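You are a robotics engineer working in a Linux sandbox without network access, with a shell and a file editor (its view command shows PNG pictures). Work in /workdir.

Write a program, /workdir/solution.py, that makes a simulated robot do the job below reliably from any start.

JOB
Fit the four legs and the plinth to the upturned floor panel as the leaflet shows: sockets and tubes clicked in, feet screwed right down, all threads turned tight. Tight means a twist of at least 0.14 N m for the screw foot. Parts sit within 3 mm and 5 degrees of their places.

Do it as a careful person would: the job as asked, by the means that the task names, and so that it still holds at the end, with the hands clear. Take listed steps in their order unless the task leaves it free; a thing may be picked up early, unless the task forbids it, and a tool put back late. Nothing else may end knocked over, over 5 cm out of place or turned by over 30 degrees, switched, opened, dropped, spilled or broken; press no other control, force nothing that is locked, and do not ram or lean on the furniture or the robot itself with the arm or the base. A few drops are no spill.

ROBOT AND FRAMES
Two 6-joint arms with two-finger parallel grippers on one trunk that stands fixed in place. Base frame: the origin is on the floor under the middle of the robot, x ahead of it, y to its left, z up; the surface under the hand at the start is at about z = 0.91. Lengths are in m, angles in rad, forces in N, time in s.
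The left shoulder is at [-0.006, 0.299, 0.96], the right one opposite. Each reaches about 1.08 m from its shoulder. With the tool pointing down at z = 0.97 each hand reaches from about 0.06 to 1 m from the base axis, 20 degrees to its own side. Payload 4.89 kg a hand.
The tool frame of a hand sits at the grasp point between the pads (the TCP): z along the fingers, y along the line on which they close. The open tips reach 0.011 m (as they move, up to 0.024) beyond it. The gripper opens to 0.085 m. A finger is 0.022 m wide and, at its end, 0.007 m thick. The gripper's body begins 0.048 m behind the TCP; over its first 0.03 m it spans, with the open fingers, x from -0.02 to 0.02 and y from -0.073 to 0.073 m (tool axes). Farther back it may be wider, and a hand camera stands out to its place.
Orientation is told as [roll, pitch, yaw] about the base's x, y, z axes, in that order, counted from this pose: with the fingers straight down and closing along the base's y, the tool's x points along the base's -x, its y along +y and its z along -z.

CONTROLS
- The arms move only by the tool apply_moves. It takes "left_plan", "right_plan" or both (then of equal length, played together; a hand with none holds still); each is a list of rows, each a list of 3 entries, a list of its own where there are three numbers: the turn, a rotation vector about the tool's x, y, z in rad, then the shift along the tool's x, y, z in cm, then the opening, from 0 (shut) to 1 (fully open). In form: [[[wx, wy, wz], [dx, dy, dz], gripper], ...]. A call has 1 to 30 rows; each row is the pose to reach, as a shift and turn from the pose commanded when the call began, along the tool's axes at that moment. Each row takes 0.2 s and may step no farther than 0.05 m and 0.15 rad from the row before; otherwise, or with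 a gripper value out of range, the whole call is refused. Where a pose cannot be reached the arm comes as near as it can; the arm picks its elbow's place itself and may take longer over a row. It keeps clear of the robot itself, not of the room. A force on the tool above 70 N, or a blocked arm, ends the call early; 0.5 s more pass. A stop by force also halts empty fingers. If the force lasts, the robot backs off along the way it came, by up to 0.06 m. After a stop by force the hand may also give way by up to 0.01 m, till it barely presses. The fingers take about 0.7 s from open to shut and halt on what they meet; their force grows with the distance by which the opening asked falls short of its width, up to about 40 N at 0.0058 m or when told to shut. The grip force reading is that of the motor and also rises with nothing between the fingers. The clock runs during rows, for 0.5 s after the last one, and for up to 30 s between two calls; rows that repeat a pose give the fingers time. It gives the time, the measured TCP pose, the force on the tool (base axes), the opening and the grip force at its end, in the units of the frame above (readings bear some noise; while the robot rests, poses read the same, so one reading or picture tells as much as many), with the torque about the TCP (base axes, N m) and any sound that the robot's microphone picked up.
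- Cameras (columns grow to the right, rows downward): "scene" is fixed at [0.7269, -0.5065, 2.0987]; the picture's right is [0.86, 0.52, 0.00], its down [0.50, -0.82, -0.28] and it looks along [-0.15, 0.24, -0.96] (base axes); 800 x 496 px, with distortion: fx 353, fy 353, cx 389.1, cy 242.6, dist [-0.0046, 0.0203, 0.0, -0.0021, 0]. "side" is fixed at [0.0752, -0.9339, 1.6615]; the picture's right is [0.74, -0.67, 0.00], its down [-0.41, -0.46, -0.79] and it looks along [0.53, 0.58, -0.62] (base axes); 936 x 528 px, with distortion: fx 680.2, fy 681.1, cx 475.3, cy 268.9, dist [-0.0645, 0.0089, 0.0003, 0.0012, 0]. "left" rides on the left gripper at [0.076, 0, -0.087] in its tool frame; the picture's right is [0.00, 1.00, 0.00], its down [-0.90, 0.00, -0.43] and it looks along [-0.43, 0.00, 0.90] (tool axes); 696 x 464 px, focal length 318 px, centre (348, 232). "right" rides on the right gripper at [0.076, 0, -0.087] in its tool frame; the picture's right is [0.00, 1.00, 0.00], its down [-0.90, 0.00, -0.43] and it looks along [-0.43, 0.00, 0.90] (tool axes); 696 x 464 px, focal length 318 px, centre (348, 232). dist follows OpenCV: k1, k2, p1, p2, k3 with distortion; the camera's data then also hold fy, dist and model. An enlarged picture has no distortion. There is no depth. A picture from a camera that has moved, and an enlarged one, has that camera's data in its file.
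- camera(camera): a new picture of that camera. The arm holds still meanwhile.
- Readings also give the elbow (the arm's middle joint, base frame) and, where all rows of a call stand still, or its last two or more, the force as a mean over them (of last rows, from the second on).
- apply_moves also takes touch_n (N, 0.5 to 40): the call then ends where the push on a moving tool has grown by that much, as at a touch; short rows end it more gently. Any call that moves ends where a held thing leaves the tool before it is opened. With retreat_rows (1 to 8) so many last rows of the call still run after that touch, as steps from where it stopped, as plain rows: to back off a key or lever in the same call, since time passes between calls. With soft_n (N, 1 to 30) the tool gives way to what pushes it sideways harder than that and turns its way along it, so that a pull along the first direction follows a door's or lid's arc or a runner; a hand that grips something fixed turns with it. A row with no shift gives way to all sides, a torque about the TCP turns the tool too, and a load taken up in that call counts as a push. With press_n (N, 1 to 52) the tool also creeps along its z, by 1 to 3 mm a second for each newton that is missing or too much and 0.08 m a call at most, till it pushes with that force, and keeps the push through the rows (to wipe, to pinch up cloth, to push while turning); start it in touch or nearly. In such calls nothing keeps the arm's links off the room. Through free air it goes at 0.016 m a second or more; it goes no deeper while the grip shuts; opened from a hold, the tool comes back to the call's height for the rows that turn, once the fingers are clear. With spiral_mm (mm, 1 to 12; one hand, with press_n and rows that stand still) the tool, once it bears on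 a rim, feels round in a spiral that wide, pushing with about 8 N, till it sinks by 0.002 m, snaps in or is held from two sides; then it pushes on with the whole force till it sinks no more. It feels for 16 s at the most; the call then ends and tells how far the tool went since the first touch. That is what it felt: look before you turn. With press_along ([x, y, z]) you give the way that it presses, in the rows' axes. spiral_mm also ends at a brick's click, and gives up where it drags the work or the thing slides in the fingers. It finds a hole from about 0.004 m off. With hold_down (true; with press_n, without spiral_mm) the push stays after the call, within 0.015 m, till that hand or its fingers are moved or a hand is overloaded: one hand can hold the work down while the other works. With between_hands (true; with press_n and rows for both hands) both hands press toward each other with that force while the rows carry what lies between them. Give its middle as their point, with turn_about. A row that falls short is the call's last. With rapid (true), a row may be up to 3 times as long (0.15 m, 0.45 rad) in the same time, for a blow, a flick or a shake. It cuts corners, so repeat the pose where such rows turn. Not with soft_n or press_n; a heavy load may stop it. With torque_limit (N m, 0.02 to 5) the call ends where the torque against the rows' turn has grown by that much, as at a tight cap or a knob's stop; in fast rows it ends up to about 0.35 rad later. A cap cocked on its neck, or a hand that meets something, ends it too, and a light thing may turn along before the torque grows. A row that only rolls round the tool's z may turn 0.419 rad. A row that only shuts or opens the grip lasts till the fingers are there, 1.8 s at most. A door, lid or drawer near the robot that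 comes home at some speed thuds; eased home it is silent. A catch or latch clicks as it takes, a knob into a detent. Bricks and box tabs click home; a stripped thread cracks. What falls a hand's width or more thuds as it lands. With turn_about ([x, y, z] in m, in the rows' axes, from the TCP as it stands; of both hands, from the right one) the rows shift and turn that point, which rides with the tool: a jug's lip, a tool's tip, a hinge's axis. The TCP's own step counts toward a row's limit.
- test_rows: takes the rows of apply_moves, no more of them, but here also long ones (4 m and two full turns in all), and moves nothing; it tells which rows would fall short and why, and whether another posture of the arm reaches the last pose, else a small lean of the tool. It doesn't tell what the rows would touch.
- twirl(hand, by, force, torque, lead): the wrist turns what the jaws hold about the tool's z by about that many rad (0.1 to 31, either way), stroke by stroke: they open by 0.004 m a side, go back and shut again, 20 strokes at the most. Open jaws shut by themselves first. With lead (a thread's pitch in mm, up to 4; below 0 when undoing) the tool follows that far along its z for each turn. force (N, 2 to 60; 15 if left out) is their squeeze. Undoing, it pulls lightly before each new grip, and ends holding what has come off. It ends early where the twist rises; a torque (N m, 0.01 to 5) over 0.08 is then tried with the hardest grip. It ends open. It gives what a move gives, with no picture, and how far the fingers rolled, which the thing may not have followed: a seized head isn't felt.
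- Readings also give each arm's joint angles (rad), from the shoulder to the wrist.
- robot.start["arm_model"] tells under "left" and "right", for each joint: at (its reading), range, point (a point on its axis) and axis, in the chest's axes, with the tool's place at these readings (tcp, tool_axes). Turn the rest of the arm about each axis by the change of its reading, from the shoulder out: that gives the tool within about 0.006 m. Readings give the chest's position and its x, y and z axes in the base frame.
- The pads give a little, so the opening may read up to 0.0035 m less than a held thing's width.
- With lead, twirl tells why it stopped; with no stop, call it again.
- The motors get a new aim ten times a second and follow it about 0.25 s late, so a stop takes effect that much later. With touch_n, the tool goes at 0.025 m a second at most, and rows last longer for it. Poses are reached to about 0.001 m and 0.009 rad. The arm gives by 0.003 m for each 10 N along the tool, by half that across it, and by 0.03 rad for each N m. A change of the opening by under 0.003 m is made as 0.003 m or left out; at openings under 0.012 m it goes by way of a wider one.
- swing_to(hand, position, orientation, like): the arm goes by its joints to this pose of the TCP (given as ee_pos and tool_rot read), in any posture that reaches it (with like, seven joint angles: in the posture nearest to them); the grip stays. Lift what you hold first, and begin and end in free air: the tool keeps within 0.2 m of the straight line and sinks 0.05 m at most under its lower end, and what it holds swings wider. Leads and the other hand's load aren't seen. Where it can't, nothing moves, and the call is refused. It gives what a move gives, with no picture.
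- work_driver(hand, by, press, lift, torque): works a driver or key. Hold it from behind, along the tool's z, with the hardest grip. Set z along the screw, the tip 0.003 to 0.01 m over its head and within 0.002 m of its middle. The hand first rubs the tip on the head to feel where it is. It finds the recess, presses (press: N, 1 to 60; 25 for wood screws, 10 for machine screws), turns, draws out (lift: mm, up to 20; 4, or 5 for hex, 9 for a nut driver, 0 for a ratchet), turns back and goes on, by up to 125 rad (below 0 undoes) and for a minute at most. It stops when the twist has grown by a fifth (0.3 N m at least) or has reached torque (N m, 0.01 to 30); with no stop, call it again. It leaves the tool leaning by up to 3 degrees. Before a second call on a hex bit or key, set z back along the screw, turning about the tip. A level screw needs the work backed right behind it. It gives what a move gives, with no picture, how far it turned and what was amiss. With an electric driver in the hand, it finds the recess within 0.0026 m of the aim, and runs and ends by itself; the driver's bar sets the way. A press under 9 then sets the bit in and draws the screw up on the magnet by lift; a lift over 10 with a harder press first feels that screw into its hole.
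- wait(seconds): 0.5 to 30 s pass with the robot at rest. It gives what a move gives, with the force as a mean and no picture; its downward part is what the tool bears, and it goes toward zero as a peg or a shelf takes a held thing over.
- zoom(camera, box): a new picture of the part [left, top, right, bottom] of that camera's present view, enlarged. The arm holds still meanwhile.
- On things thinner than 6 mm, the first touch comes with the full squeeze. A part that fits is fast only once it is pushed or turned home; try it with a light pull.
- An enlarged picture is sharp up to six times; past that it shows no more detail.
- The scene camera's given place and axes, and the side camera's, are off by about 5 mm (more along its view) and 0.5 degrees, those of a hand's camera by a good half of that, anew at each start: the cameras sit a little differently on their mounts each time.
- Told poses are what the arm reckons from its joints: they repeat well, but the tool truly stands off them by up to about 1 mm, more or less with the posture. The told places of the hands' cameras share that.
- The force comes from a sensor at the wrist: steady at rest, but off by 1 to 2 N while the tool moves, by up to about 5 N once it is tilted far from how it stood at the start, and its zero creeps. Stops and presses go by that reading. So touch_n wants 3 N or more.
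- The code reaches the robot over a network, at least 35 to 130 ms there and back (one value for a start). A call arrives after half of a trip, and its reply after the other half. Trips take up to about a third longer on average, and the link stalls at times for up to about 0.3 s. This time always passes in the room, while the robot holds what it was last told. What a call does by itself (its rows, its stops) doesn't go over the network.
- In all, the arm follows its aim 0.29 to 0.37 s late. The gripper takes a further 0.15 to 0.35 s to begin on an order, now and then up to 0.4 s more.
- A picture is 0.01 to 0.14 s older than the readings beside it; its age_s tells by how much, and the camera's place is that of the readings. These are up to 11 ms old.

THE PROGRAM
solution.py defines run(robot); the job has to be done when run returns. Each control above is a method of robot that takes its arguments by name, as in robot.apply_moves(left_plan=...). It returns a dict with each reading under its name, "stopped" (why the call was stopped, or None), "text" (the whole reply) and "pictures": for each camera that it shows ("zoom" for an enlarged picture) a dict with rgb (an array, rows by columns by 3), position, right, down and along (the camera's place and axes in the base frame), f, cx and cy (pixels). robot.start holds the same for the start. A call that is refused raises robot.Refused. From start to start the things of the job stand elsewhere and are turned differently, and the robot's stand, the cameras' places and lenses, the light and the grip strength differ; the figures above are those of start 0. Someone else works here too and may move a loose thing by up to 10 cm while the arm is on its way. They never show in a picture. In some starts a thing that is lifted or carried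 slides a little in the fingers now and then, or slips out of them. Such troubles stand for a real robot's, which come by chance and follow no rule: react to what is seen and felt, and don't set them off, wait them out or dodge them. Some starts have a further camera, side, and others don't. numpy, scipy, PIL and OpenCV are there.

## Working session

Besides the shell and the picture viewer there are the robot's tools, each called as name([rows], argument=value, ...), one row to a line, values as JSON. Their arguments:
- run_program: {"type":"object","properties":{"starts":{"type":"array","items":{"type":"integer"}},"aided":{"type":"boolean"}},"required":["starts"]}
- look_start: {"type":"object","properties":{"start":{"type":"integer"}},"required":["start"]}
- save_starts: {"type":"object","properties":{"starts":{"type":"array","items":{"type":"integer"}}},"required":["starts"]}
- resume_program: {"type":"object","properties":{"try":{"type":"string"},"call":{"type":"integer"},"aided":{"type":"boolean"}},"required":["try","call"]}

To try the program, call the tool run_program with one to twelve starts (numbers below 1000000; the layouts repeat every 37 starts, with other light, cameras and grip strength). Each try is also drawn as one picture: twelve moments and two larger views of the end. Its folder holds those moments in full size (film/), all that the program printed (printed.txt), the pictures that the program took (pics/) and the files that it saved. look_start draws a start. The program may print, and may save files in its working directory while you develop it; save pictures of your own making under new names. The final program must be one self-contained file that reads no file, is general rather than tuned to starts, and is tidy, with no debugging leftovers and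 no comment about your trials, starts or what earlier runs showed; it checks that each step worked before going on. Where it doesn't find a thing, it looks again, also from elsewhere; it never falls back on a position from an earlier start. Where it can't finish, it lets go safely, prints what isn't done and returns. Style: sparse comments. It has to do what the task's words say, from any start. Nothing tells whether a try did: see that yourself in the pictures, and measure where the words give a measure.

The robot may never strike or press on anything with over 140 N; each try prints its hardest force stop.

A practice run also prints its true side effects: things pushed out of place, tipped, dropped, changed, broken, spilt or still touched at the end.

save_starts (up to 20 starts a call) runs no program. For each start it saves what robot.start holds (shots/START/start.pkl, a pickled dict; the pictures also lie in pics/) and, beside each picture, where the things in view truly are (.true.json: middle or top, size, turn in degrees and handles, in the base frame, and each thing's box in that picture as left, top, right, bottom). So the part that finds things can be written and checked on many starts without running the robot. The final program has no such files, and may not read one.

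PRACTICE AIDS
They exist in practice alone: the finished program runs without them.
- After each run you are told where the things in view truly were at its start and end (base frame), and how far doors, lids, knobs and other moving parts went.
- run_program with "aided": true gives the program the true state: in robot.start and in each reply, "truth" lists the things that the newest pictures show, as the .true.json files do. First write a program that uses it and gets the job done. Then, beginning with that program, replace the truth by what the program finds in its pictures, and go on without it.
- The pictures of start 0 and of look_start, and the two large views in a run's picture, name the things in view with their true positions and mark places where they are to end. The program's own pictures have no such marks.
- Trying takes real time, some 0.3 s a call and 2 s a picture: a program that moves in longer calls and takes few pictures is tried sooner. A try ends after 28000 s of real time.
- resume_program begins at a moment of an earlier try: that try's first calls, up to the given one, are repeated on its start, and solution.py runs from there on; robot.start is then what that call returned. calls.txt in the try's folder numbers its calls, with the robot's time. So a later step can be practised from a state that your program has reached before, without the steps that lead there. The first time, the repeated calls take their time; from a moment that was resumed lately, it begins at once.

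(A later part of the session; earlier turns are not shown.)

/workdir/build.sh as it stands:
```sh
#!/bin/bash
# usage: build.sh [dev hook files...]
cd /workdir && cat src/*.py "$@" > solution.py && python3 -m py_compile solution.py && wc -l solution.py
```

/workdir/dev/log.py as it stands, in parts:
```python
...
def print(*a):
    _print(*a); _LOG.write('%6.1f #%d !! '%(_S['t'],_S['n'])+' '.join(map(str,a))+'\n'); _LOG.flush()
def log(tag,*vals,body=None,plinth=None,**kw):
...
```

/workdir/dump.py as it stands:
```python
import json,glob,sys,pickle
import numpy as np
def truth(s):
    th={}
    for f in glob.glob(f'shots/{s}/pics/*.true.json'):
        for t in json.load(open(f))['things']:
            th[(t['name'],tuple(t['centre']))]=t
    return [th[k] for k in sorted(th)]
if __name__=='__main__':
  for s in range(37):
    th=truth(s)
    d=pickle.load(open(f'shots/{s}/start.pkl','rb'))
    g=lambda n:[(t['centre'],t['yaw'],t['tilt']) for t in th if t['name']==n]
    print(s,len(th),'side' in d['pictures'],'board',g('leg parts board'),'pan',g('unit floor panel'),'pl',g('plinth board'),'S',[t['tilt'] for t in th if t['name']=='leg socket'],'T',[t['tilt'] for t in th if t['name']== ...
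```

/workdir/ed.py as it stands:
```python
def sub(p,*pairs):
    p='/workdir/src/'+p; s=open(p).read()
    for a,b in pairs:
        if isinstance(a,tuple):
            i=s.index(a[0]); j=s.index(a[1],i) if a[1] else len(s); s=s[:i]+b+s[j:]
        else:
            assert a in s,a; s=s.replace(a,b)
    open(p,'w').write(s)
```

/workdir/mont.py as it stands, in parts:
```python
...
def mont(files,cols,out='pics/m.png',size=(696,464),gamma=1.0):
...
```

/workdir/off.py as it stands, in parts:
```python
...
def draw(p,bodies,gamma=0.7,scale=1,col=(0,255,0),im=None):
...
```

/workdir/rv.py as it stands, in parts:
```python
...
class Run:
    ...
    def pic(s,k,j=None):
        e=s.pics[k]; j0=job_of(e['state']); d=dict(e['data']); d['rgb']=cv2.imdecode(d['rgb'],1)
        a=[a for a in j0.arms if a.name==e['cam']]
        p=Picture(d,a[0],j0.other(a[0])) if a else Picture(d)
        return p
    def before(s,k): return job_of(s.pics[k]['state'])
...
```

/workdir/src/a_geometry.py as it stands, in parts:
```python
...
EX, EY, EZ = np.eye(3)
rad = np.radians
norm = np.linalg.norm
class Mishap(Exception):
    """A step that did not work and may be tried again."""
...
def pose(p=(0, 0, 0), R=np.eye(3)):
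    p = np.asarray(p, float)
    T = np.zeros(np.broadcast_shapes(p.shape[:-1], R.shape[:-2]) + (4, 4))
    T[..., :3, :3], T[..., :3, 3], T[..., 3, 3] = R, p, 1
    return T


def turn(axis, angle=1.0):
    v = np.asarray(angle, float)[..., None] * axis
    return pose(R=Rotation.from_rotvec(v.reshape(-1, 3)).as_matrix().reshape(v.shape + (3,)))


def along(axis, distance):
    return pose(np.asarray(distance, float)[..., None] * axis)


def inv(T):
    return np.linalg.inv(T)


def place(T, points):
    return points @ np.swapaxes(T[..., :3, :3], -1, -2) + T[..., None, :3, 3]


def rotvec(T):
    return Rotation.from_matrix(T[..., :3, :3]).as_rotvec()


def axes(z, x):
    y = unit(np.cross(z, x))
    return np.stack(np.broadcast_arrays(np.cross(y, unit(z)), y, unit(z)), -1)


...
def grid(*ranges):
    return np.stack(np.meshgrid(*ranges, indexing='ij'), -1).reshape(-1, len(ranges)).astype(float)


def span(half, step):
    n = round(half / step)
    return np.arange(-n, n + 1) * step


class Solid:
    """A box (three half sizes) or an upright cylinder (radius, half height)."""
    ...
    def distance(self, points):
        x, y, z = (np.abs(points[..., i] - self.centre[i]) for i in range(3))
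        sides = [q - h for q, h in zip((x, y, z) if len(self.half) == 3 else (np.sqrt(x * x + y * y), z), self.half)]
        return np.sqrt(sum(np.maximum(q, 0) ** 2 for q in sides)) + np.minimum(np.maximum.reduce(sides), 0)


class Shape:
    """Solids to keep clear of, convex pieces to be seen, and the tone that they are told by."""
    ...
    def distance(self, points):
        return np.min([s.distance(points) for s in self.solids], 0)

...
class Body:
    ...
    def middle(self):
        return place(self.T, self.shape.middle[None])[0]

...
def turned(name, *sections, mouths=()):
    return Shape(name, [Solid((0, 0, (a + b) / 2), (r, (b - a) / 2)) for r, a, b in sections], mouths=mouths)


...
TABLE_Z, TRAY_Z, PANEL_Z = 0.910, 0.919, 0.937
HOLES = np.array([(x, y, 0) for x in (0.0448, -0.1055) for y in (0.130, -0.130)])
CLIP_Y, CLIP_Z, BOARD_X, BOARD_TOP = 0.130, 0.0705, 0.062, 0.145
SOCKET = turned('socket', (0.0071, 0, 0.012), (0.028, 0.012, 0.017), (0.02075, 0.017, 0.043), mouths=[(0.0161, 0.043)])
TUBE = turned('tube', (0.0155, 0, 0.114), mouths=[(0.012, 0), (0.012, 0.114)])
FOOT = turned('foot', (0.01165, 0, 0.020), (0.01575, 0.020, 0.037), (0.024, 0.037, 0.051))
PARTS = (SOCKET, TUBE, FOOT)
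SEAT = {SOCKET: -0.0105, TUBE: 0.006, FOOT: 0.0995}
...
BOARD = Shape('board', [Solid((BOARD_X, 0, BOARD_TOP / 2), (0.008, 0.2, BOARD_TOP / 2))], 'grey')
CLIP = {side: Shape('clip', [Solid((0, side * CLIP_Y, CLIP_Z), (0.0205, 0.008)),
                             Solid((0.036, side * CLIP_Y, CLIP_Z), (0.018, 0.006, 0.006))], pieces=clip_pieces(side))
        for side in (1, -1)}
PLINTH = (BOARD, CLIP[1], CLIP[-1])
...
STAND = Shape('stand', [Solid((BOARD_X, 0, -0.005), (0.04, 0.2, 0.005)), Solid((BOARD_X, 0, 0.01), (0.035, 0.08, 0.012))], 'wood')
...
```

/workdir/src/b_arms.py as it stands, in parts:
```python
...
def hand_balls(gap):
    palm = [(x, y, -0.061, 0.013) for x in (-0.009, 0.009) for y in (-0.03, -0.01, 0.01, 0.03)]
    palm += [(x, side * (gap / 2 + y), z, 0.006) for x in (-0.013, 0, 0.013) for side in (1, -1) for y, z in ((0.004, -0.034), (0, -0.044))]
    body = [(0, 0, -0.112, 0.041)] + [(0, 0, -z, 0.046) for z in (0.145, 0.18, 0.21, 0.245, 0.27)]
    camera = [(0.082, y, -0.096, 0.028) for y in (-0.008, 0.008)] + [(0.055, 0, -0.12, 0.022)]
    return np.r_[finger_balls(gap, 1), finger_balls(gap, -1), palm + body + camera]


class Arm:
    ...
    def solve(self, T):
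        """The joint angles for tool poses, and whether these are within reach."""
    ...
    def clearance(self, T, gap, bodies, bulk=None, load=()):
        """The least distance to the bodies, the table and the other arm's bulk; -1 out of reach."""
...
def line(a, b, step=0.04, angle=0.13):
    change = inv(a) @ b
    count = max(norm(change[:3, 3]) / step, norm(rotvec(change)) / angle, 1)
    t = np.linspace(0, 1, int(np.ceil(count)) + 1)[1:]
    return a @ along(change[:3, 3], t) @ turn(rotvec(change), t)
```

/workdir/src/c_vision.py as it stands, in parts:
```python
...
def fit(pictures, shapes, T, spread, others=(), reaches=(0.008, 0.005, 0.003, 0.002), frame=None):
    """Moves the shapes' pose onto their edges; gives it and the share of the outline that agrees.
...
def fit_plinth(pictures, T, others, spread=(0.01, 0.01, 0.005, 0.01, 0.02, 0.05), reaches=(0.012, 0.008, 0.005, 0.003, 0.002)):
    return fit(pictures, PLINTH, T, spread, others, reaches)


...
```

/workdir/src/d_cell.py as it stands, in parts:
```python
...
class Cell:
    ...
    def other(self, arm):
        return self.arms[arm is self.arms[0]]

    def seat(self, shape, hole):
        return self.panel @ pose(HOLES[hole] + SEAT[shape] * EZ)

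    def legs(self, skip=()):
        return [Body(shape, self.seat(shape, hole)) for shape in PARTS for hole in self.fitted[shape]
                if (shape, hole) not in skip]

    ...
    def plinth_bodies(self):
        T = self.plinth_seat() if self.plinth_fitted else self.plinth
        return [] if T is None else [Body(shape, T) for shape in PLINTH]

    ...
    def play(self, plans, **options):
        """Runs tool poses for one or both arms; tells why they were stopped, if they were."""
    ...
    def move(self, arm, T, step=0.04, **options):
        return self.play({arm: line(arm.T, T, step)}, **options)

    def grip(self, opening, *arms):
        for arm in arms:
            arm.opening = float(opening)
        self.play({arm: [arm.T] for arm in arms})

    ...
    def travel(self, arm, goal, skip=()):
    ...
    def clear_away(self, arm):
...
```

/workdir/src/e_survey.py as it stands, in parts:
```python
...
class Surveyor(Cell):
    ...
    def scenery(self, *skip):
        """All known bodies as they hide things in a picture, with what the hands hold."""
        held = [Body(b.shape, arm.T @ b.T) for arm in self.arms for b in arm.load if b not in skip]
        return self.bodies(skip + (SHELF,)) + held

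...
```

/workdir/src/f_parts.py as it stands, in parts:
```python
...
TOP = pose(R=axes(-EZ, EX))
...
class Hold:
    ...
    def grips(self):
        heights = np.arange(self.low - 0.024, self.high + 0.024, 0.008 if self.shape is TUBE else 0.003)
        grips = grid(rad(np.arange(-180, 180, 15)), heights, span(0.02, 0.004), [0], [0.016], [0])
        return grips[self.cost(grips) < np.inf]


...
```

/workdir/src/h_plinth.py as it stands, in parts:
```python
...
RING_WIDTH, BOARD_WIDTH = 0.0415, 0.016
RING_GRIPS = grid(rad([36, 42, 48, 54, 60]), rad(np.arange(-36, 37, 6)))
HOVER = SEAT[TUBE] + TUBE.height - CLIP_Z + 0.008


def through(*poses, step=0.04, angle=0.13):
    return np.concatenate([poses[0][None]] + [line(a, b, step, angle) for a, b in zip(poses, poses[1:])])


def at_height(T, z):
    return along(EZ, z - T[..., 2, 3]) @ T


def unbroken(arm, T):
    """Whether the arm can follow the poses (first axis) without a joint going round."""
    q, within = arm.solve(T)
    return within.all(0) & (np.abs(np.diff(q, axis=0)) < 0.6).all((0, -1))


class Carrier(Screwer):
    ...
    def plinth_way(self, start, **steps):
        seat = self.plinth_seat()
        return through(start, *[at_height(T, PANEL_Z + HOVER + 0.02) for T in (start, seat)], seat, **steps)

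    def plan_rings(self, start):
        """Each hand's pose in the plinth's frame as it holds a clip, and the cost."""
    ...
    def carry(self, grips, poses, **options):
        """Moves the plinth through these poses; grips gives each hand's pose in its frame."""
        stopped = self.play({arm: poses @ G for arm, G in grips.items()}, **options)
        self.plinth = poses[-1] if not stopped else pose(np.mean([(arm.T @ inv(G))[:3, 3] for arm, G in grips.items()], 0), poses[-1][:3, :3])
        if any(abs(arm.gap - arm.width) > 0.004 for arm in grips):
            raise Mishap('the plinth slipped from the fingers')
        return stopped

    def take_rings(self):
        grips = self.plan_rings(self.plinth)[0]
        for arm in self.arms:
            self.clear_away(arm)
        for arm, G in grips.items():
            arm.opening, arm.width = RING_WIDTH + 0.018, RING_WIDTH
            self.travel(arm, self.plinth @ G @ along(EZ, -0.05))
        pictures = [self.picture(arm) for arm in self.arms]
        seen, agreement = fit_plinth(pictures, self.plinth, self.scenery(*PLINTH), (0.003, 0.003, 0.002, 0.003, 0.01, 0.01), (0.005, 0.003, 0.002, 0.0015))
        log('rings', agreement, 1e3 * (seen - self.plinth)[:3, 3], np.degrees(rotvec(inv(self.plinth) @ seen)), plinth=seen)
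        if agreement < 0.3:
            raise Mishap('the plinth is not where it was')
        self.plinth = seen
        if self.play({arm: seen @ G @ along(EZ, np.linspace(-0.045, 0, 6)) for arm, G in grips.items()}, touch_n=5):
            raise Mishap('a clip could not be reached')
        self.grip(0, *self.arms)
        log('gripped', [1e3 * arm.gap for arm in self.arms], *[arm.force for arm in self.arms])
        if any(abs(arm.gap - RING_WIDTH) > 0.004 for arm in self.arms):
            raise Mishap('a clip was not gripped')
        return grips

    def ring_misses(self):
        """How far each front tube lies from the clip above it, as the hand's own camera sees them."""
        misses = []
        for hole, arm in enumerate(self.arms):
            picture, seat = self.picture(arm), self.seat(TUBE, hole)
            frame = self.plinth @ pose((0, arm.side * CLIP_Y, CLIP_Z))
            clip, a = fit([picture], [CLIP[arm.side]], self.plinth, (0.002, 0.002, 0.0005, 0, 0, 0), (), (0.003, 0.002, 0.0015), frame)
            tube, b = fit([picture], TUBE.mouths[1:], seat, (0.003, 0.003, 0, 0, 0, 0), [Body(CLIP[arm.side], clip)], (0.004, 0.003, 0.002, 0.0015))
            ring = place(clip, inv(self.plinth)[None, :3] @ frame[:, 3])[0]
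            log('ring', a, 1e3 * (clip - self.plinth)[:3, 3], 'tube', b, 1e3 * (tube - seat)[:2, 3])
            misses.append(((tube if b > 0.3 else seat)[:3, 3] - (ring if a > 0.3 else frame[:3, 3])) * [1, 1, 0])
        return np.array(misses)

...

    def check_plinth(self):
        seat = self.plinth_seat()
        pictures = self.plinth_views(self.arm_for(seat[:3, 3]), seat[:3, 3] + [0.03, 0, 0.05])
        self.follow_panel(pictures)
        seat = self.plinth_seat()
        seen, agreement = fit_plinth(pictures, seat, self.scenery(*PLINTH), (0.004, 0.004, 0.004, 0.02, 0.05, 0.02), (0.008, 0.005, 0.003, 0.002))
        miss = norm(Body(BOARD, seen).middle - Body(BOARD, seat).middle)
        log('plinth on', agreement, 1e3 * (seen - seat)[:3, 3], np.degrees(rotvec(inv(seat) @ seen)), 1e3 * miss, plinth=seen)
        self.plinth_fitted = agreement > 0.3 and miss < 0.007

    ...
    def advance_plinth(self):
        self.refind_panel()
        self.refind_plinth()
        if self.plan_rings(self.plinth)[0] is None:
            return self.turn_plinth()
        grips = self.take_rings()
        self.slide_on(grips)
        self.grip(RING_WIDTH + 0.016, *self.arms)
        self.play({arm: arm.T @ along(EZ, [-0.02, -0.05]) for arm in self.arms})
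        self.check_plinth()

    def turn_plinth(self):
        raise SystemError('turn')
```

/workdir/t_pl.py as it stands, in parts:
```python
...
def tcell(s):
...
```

```bash
cd /workdir; cut -c1-200 runs/019_start4/log.txt; python rv.py 019_start4 7 8 9 10 13 16
```

```text
   0.0 #220 p0 make way [0.0, 1.0, 0.0] [11.0, 23.7, 30.0] -1.49
 450.0 #221 p0 make way [0.0, 0.0, 0.0] [30.0, 30.0, 30.0] 30.0
 455.3 #225 p2 panel 0.71 [-1.5, -4.1] PERR [-0.5, 2.3]
 476.3 #235 p6 plinth 0.59 [0.81, -0.01, 0.92] [-0.0, 0.5, -3.2] ERR [-0.7, -1.5, 0.1] yaw -93.2/-93.0 tilt 0
 491.4 #241 p8 rings 0.65 [1.28, 0.36, -1.68] [-0.04, 0.67, 0.23] ERR [1.4, -1.0, -1.9] yaw -93.0/-93.0 tilt 0
 496.6 #243 p8 gripped [41.8, 42.1] [-0.5, -1.7, 0.2] [1.7, 1.1, 0.4]
 499.2 #244 p8 lifted [-1.5, -3.8, -3.9] [2.5, 3.5, -3.2]
 501.5 #246 p9 ring 0.65 [-2.23, -0.62, -1.47] tube 0.55 [1.45, 1.03]
 501.5 #247 p10 ring 0.58 [-1.54, -1.04, -0.03] tube 0.39 [0.57, -0.33]
 501.5 #247 p10 misses [[3.7, 1.7, -0.0], [2.1, 0.7, -0.0]]
 502.6 #249 p11 ring 0.7 [-1.59, -0.42, -1.39] tube 0.53 [1.42, 1.17]
 502.6 #250 p12 ring 0.6 [-1.34, -1.28, -1.43] tube 0.37 [0.7, -3.3]
 502.6 #250 p12 misses [[-0.7, 0.4, -0.0], [-0.1, -3.2, -0.0]]
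 503.6 #252 p13 ring 0.63 [-0.23, -0.34, -0.16] tube 0.48 [1.66, 0.92]
 503.6 #253 p14 ring 0.69 [-2.28, -0.77, -1.48] tube 0.37 [0.9, -3.4]
 503.6 #253 p14 misses [[-1.08, 1.46, -0.0], [1.08, -2.4, -0.0]]
 506.7 #255 p14 slid 56.3 [-0.9, 1.8, -3.7] [-0.7, 3.7, -4.7]
 511.9 #256 p14 slid -0.55 [-0.7, 3.3, -1.3] [-0.1, -0.4, -2.2]
 525.8 #263 p16 panel 0.72 [0.69, 2.25] PERR [-2.1, -1.8]
 525.8 #263 p16 plinth on 0.65 [0.4, -1.2, -3.7] [0.03, -0.32, 0.02] 3.6 ERR [-0.1, 0.5, -3.1] yaw -90.5/-91.0 tilt 0
 529.2 #264 !! end t=529 calls 264 pics 16 cpu 3
```

View /workdir/pics/m.png

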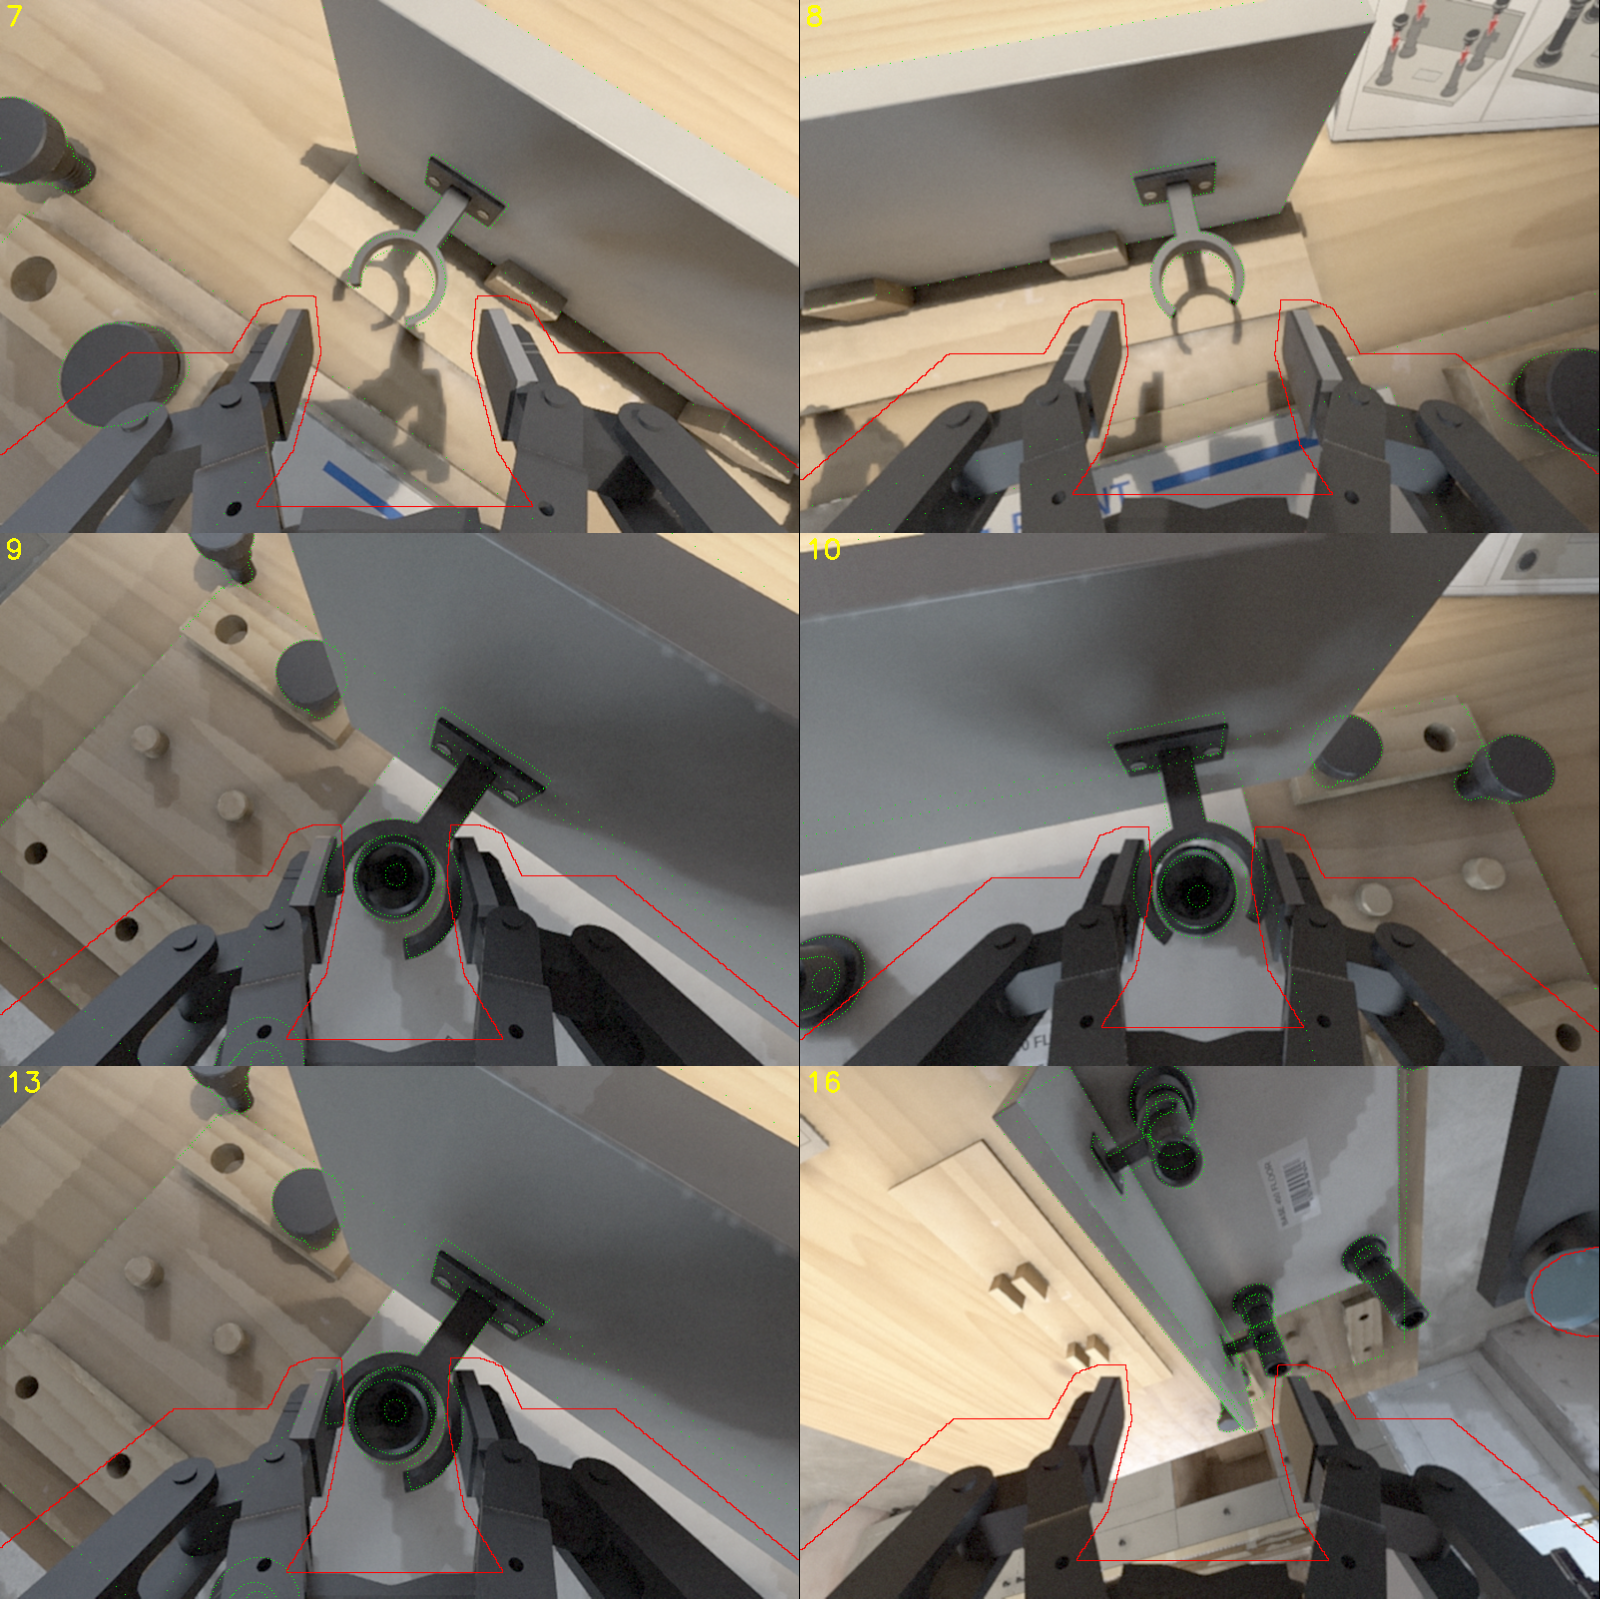

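```bash
cd /workdir; cat > t_ring.py <<'E'
from rv import *
r=Run(sys.argv[1]); ims=[]
for k in map(int,sys.argv[2:]):
    j=r.before(k); P=[r.pic(k),r.pic(k+1)]
    frame=j.plinth@along(EZ,CLIP_Z)
    T,a=fit(P,PLINTH,j.plinth@along(EZ,CLIP_Z)@turn(EY,.04)@along(EZ,-CLIP_Z),(.002,.001,.001,.005,.08,.008),(),(.006,.004,.002,.0015),frame)
    d=inv(frame)@T@along(EZ,CLIP_Z); print(k,'plinth',round(a,2),(1e3*d[:3,3]).round(1),np.degrees(rotvec(d)).round(1))
    for h,(p,arm) in enumerate(zip(P,j.arms)):
        f=T@pose((0,arm.side*CLIP_Y,CLIP_Z)); seat=j.seat(TUBE,h)
        clip,a=fit([p],[CLIP[arm.side]],T,(.0015,.0015,0,0,0,0),(),(.002,.0015,.001),f)
        out=[]
        for shapes in ([TUBE],TUBE.mouths[1:],[Shape('t',[Solid((0,0,.112),(.0155,.002))])]):
            t,b=fit([p],shapes,seat,(.003,.003,0,0,0,0),[Body(CLIP[arm.side],clip)],(.004,.003,.002,.001))
            out.append((round(b,2),(1e3*(t-seat)[:2,3]).round(1).tolist()))
            if shapes[0] is TUBE: tt=t
        print('   ',arm.name,round(a,2),(1e3*(clip-T)[:2,3]).round(1),*out)
        im=draw(p,[Body(CLIP[arm.side],clip),Body(TUBE,tt),Body(BOARD,T)],gamma=.5,scale=3); ims.append(im[450:1200,750:1500])
mont(ims,3,size=(520,520))
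E
python t_ring.py 019_start4 9 11 13
```

```text
9 plinth 0.67 [-1.8 -0.8 -0.9] [-1.   0.6 -0.3]
    left 0.6 [-0.3  0. ] (np.float64(0.57), [1.0, 0.9]) (np.float64(0.53), [1.5, 1.0]) (np.float64(0.68), [0.6, 1.0])
    right 0.54 [ 0.4 -0.2] (np.float64(0.43), [0.6, -0.2]) (np.float64(0.35), [0.6, -0.4]) (np.float64(0.51), [1.1, 0.5])
11 plinth 0.62 [-0.  -0.8  0.6] [-0.1  1.9 -0.1]
    left 0.55 [-0.5  0.3] (np.float64(0.5), [0.8, 1.2]) (np.float64(0.51), [1.4, 1.2]) (np.float64(0.59), [0.5, 1.2])
    right 0.5 [ 0.1 -0.4] (np.float64(0.36), [-0.5, 0.7]) (np.float64(0.3), [0.7, -3.3]) (np.float64(0.48), [2.0, 0.6])
13 plinth 0.63 [-0.9 -0.4  0.4] [-0.3  2.6 -0. ]
    left 0.57 [-0.1  0.2] (np.float64(0.5), [0.9, 0.9]) (np.float64(0.46), [1.7, 0.9]) (np.float64(0.66), [0.7, 0.9])
    right 0.56 [-0.1 -0.3] (np.float64(0.35), [0.3, -0.2]) (np.float64(0.3), [0.7, -3.4]) (np.float64(0.45), [1.9, 0.3])
```

View /workdir/pics/m.png

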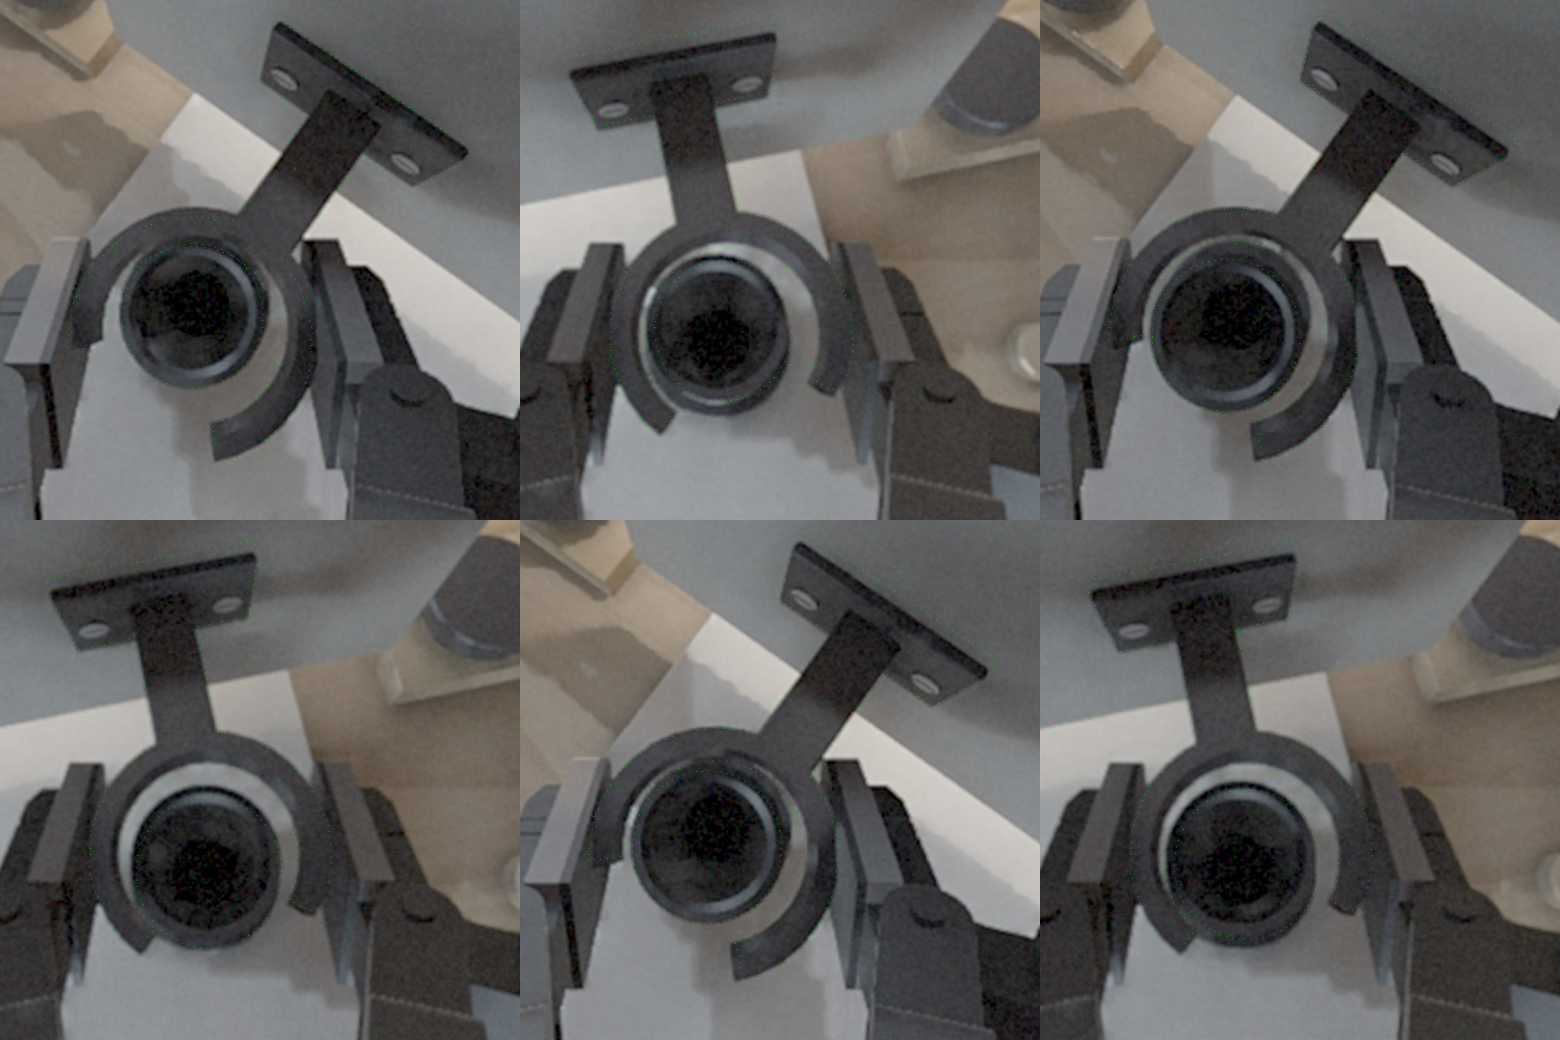

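```bash
cd /workdir; python - <<'E'
from ed import sub
sub('a_geometry.py',("PARTS = (SOCKET","LEG = turned('leg', (0.028, 0.0015, 0.0065), (0.02075, 0.0065, 0.0325), (0.0155, 0.0325, 0.12), mouths=[(0.012, 0.12)])\nPARTS = (SOCKET"))
sub('h_plinth.py',
 ("HOVER = SEAT[TUBE] + TUBE.height - CLIP_Z + 0.008\n","PINCHES = grid(rad([0, 20, -20, 35, -35, 45, -45, 55, -55]), rad([90, -90]))\nOVER_TUBES = PANEL_Z + LEG.height + 0.016\nCLIPS_OVER_TUBES = OVER_TUBES - CLIP_Z + 0.006\n"),
 ("        return through(start, *[at_height(T, PANEL_Z + HOVER + 0.02) for T in (start, seat)], seat, **steps)",
  "        height = OVER_TUBES if (inv(seat) @ start)[0, 3] < 0 else CLIPS_OVER_TUBES + 0.006\n        return through(start, at_height(start, height), at_height(seat, height), seat, **steps)"),
 (("    def ring_misses(","    def check_plinth("),
 '''    def aim_rings(self, grips):
        """Sees how the plinth hangs in the hands, and gives its pose over the tubes as seen through the clips."""
        pictures = [self.picture(arm) for arm in self.arms]
        seen, agreement = fit(pictures, PLINTH, self.plinth, (0.002, 0.001, 0.001, 0.002, 0.08, 0.008), (),
                              (0.006, 0.004, 0.002, 0.0015), self.plinth @ along(EZ, CLIP_Z))
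        log('hangs', agreement, 1e3 * ((seen - self.plinth) @ [0, 0, CLIP_Z, 1])[:3], np.degrees(rotvec(inv(self.plinth) @ seen)), plinth=seen)
        if agreement > 0.3:
            grips.update({arm: inv(seen) @ self.plinth @ G for arm, G in grips.items()})
            self.plinth = seen
        tops = []
        for hole, picture in enumerate(pictures):
            leg = self.panel @ pose(HOLES[hole])
            top, agreement = fit([picture], [LEG], leg, (0.003, 0.003, 0, 0, 0, 0), self.plinth_bodies()[1:], (0.005, 0.003, 0.002, 0.001))
            log('top', agreement, 1e3 * (top - leg)[:2, 3])
            tops.append((top if agreement > 0.3 else leg)[:3, 3])
        return at_height(pose(np.mean(tops, 0), axes(EZ, np.cross(tops[0] - tops[1], EZ))), CLIPS_OVER_TUBES)

    def slide_on(self, grips):
        way = self.plinth_way(self.plinth, step=0.02, angle=0.06)
        self.carry(grips, way[1:np.flatnonzero(way[:, 2, 3] > CLIPS_OVER_TUBES)[-1] + 1])
        for shift in np.array([(0, 0), (0, 0), (1, 0), (-1, 0), (0, 1), (0, -1)]) * 0.0015:
            for _ in range(2):
                before, goal = self.plinth, pose((*shift, 0)) @ self.aim_rings(grips)
                self.carry(grips, line(self.plinth, goal))
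                if norm((goal - before)[:2, 3]) < 0.0025:
                    break
            for force in (5, 9, 9):
                self.carry(grips, line(self.plinth, at_height(goal, PANEL_Z - 0.004), 0.003), touch_n=force)
                log('slid', 1e3 * (self.plinth[2, 3] - PANEL_Z), *[arm.force for arm in self.arms])
                if self.plinth[2, 3] < PANEL_Z + 0.003 or force > 5 and self.plinth[2, 3] > CLIPS_OVER_TUBES - 0.02:
                    break
            if self.plinth[2, 3] < PANEL_Z + 0.012:
                return
            self.carry(grips, line(self.plinth, goal, 0.01))
            self.carry(grips, line(self.plinth, goal, 0.01))
        raise Mishap('the clips do not go over the tubes')

    def stand_down(self, grips, T):
        """Lowers the plinth on to that pose until it touches."""
        self.carry(grips, line(self.plinth, along(EZ, 0.012) @ T, 0.02))
        self.carry(grips, line(self.plinth, along(EZ, -0.006) @ T, 0.002), touch_n=4)

    def release(self, grips):
        self.grip(max(arm.width for arm in grips) + 0.02, *grips)
        self.play({arm: arm.T @ along(EZ, [-0.02, -0.05]) for arm in grips})

'''),
 ("        miss = norm(Body(BOARD, seen).middle - Body(BOARD, seat).middle)\n","        miss = norm((Body(BOARD, seen).middle - Body(BOARD, seat).middle) * [1, 1, 0.5])\n"),
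 (("        grips = self.take_rings()",None),
 '''        grips = self.take_rings()
        start = self.plinth
        try:
            self.slide_on(grips)
        except Mishap:
            self.carry(grips, self.plinth_way(start, step=0.02)[:3:-1])
            self.stand_down(grips, start)
            raise
        self.release(grips)
        self.check_plinth()

    def parking_places(self):
        """Poses on the panel from which the plinth can be taken by its clips, the best first."""
        g = grid([-0.056, -0.066, 0.07], span(0.1, 0.02), span(0.2, 0.1))
        g = g[(g[:, 0] < 0) | (g[:, 2] == 0)]
        T = self.panel @ pose(g * [1, 1, 0]) @ turn(EZ, g[:, 2])
        balls = np.concatenate([shape.balls for shape in PLINTH])
        room = np.min([(b.distance(place(T, balls[:, :3])) - balls[:, 3]).min(1) for b in self.legs() + self.loose], 0)
        costs = np.array([self.plan_rings(P)[1] + 8 * abs(y) if r > 0.008 else np.inf for P, y, r in zip(T, g[:, 1], room)])
        return T[np.argsort(costs)[:np.isfinite(costs).sum()]]

    def plan_turn(self, start, parks):
        """An arm, its pinch on the board's top edge, and the plinth's way to one of the parking places."""
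        bodies, load = self.bodies(PLINTH + (STAND,)), [Body(shape, np.eye(4)) for shape in PLINTH]
        lifted = along(EZ, 0.035) @ start
        spots = [at_height(pose(self.panel[:3, 3] + [x, y, 0]), OVER_TUBES + 0.01) for x in (0, -0.1) for y in (0, 0.1, -0.1)]
        for tilt, side in PINCHES:
            G = pose((BOARD_X, 0, BOARD_TOP - 0.016 + 0.009 * abs(tilt))) @ turn(EX, tilt) @ TOP @ turn(EZ, side) @ along(EZ, -0.005)
            held = [Body(b.shape, inv(G)) for b in load]
            for arm in self.arms:
                bulk = self.other(arm).bulk(self.other(arm).rest)

                def free(way, load=held, gap=BOARD_WIDTH, margin=0.006):
                    return unbroken(arm, way @ G) and arm.clearance(way @ G, gap, bodies, bulk, load).min() > margin

                def ends(T):
                    return free(T @ G @ along(EZ, [-0.05, 0]) @ inv(G), (), BOARD_WIDTH + 0.03)

                if not ends(start):
                    continue
                for park, spot, share, way_round in itertools.product([p for p in parks if ends(p)][:4], spots, (0, 0.35, 0.7), (0, -1)):
                    yaw = rotvec(inv(start) @ park)[2] % (2 * np.pi) + 2 * np.pi * way_round
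                    turning = spot @ pose(R=start[:3, :3]) @ turn(EZ, [0, yaw / 2, yaw]) @ along(EX, -BOARD_X)
                    risen = at_height(pose(share * (turning[0] - start)[:3, 3]) @ start, spot[2, 3])
                    way = through(lifted, risen, *turning, at_height(park, spot[2, 3]), along(EZ, 0.015) @ park, step=0.03, angle=0.11)
                    if unbroken(arm, np.r_[[start], way] @ G) and free(way):
                        return arm, G, way, park
        return None

    def turn_plinth(self):
        """Takes the board by its top edge and stands it on the panel with its clips towards the hands."""
        plan = self.plan_turn(self.plinth, self.parking_places())
        if plan is None:
            raise Mishap('the plinth cannot be taken as it stands')
        arm, G, way, park = plan
        log('turn', arm.name, np.degrees(np.arccos(-G[2, 2] * 0.99999)), (inv(self.panel) @ park)[:2, 3], len(way))
        self.clear_away(self.other(arm))
        arm.opening, arm.width = BOARD_WIDTH + 0.03, BOARD_WIDTH
        self.travel(arm, self.plinth @ G @ along(EZ, -0.05))
        self.check_standing([self.picture(arm)])
        if self.move(arm, self.plinth @ G, 0.01, touch_n=4):
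            raise Mishap('the board could not be reached')
        self.grip(0, arm)
        log('pinched', 1e3 * arm.gap, arm.force, arm.torque)
        self.carry({arm: G}, line(self.plinth, way[0], 0.008))
        log('lifted', arm.force, arm.torque)
        self.carry({arm: G}, way[1:])
        log('turned', arm.force, arm.torque)
        self.stand_down({arm: G}, park)
        log('stood', 1e3 * (self.plinth - park)[:3, 3], arm.force, arm.torque)
        self.release([arm])
'''),
 (("        pictures = [self.picture(arm) for arm in self.arms]\n        seen, agreement = fit_plinth(pictures, self.plinth, self.scenery","        if self.play({arm: seen"),
  "        self.check_standing([self.picture(arm) for arm in self.arms])\n"),
 ("self.play({arm: seen @ G @","self.play({arm: self.plinth @ G @"),
 ("    def take_rings(self):",'''    def check_standing(self, pictures):
        seen, agreement = fit_plinth(pictures, self.plinth, self.scenery(*PLINTH), (0.003, 0.003, 0.001, 0.003, 0.006, 0.01),
                                     (0.005, 0.003, 0.002, 0.0015))
        log('standing', agreement, 1e3 * (seen - self.plinth)[:3, 3], np.degrees(rotvec(inv(self.plinth) @ seen)), plinth=seen)
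        if agreement < 0.3:
            raise Mishap('the plinth is not where it was')
        self.plinth = seen

    def take_rings(self):'''),
 ("            self.carry(grips, line(self.plinth, goal, 0.01))\n            self.carry(grips, line(self.plinth, goal, 0.01))\n","            self.carry(grips, line(self.plinth, goal, 0.01))\n"),
)
E
./build.sh; cat > t_pl3.py <<'E'
from t_pl import *
import time
for s in (3,6,7,8,10,25,28):
    j,_,_=tcell(s); t=time.time(); P=j.parking_places(); t1=time.time()-t
    if s in(3,28): print([(1e3*(inv(j.panel)@p)[:2,3]).round().tolist()+[round(np.degrees(rotvec(inv(j.panel)@p)[2]))] for p in P[:12]])
    p=j.plan_turn(j.plinth,P)
    print(s,Body(BOARD,j.plinth).middle.round(2),len(P),round(t1,1),round(time.time()-t,1),p and (p[0].name,round(np.degrees(np.arccos(-p[1][2,2]*.99999))),len(p[2]),(inv(j.panel)@p[3])[:2,3].round(3)))
E
python t_pl3.py
```

```text
1861 solution.py
[[-66.0, -100.0, 0], [-66.0, 100.0, 0], [-66.0, 100.0, -6], [-66.0, -100.0, -6], [-66.0, -100.0, 6], [-66.0, 100.0, 6], [-66.0, -80.0, 0], [-66.0, 100.0, 11], [70.0, -100.0, 0], [-66.0, 80.0, 0], [70.0, 100.0, 0], [-66.0, -100.0, -11]]
3 [0.84 0.1  0.99] 20 1.3 1.4 ('left', 20, 47, array([-0.066,  0.1  ]))
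6 [0.9  0.02 0.99] 20 1.4 1.6 ('right', 45, 54, array([-0.066, -0.1  ]))
7 [0.83 0.09 0.99] 20 1.2 1.2 ('left', 20, 51, array([-0.066,  0.1  ]))
8 [0.95 0.03 0.98] 20 1.4 1.5 None
10 [0.89 0.01 0.99] 20 1.4 1.8 None
25 [0.89 0.16 0.99] 20 1.4 1.6 None
[[-66.0, -100.0, -6], [-66.0, 100.0, 6], [-66.0, -100.0, 0], [-66.0, -80.0, 0], [-66.0, 100.0, 0], [-66.0, 100.0, 11], [70.0, 100.0, 0], [-66.0, -100.0, -11], [-66.0, -100.0, 6], [-66.0, 100.0, -6], [70.0, -100.0, 0], [-66.0, 80.0, 0]]
28 [ 1.01 -0.13  0.99] 20 1.1 1.1 None
```

```bash
cd /workdir; cat > t_pl4.py <<'E'
from t_pl import *
for s in (8,10,25,28):
    j,_,_=tcell(s); P=j.parking_places(); start=j.plinth; bodies=j.bodies(PLINTH+(STAND,)); print(s,Body(BOARD,start).middle.round(3))
    for arm in j.arms:
      for tilt,side in np.r_[PINCHES,grid(rad([62,-62,70,-70]),rad([90,-90]))]:
        G = pose((BOARD_X, 0, BOARD_TOP - 0.016 + 0.009 * abs(tilt))) @ turn(EX, tilt) @ TOP @ turn(EZ, side) @ along(EZ, -0.005)
        ok=lambda T:arm.solve(T)[1]
        if not ok(start@G): continue
        hs=[h for h in np.arange(0,.17,.01) if ok(along(EZ,h)@start@G)]
        pk=[(inv(j.panel)@p)[:2,3].round(2).tolist() for p in P if ok(p@G) and ok(at_height(p,OVER_TUBES+.01)@G)]
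        h=hand_balls(.046); self_room=(BOARD.distance(place(G,h[:,:3]))-h[:,3]).min()
        print('  ',arm.name,round(np.degrees(tilt)),round(np.degrees(side)),'maxlift',max(hs).round(2),'back',ok(start@G@along(EZ,-.05)),'q6',arm.solve(start@G)[0][5].round(1),'parks',len(pk),pk[:2],'self',self_room.round(3))
E
python t_pl4.py
```

```text
8 [0.954 0.028 0.982]
10 [0.888 0.009 0.991]
   left 45 90 maxlift 0.03 back True q6 -1.5 parks 0 [] self -0.023
   left 45 -90 maxlift 0.03 back True q6 1.7 parks 0 [] self 0.015
   left 55 90 maxlift 0.07 back True q6 -1.5 parks 0 [] self -0.028
   left 55 -90 maxlift 0.07 back True q6 1.6 parks 0 [] self 0.01
   left 62 90 maxlift 0.1 back True q6 -1.5 parks 0 [] self -0.028
   left 62 -90 maxlift 0.1 back True q6 1.6 parks 0 [] self 0.004
   left 70 90 maxlift 0.14 back True q6 -1.6 parks 0 [] self -0.03
   left 70 -90 maxlift 0.14 back True q6 1.6 parks 0 [] self -0.006
   right -35 90 maxlift 0.01 back False q6 1.9 parks 0 [] self 0.015
   right -35 -90 maxlift 0.01 back False q6 -1.3 parks 0 [] self -0.003
   right -45 90 maxlift 0.07 back True q6 1.8 parks 0 [] self 0.015
   right -45 -90 maxlift 0.07 back True q6 -1.3 parks 0 [] self -0.023
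   right -55 90 maxlift 0.12 back True q6 1.9 parks 0 [] self 0.01
   right -55 -90 maxlift 0.12 back True q6 -1.3 parks 0 [] self -0.028
   right -62 90 maxlift 0.16 back True q6 1.9 parks 0 [] self 0.004
   right -62 -90 maxlift 0.16 back True q6 -1.3 parks 0 [] self -0.028
   right -70 90 maxlift 0.16 back True q6 1.9 parks 0 [] self -0.006
   right -70 -90 maxlift 0.16 back True q6 -1.2 parks 0 [] self -0.03
25 [0.889 0.16  0.991]
   left 20 90 maxlift 0.0 back False q6 -1.6 parks 5 [[-0.07, 0.1], [-0.07, 0.1]] self 0.015
   left 20 -90 maxlift 0.0 back False q6 1.5 parks 5 [[-0.07, 0.1], [-0.07, 0.1]] self 0.015
   left 35 90 maxlift 0.04 back False q6 -1.7 parks 0 [] self -0.003
   left 35 -90 maxlift 0.04 back False q6 1.4 parks 0 [] self 0.015
   left 45 90 maxlift 0.06 back True q6 -1.8 parks 0 [] self -0.023
   left 45 -90 maxlift 0.06 back True q6 1.4 parks 0 [] self 0.015
   left 55 90 maxlift 0.07 back True q6 -1.9 parks 0 [] self -0.028
   left 55 -90 maxlift 0.07 back True q6 1.3 parks 0 [] self 0.01
   left 62 90 maxlift 0.08 back True q6 -2.0 parks 0 [] self -0.028
   left 62 -90 maxlift 0.08 back True q6 1.2 parks 0 [] self 0.004
   left 70 90 maxlift 0.08 back True q6 -2.1 parks 0 [] self -0.03
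   left 70 -90 maxlift 0.08 back True q6 1.0 parks 0 [] self -0.006
   right -62 90 maxlift 0.02 back True q6 2.2 parks 0 [] self 0.004
   right -62 -90 maxlift 0.02 back True q6 -0.9 parks 0 [] self -0.028
   right -70 90 maxlift 0.05 back True q6 2.4 parks 0 [] self -0.006
   right -70 -90 maxlift 0.05 back True q6 -0.8 parks 0 [] self -0.03
28 [ 1.014 -0.127  0.991]
```

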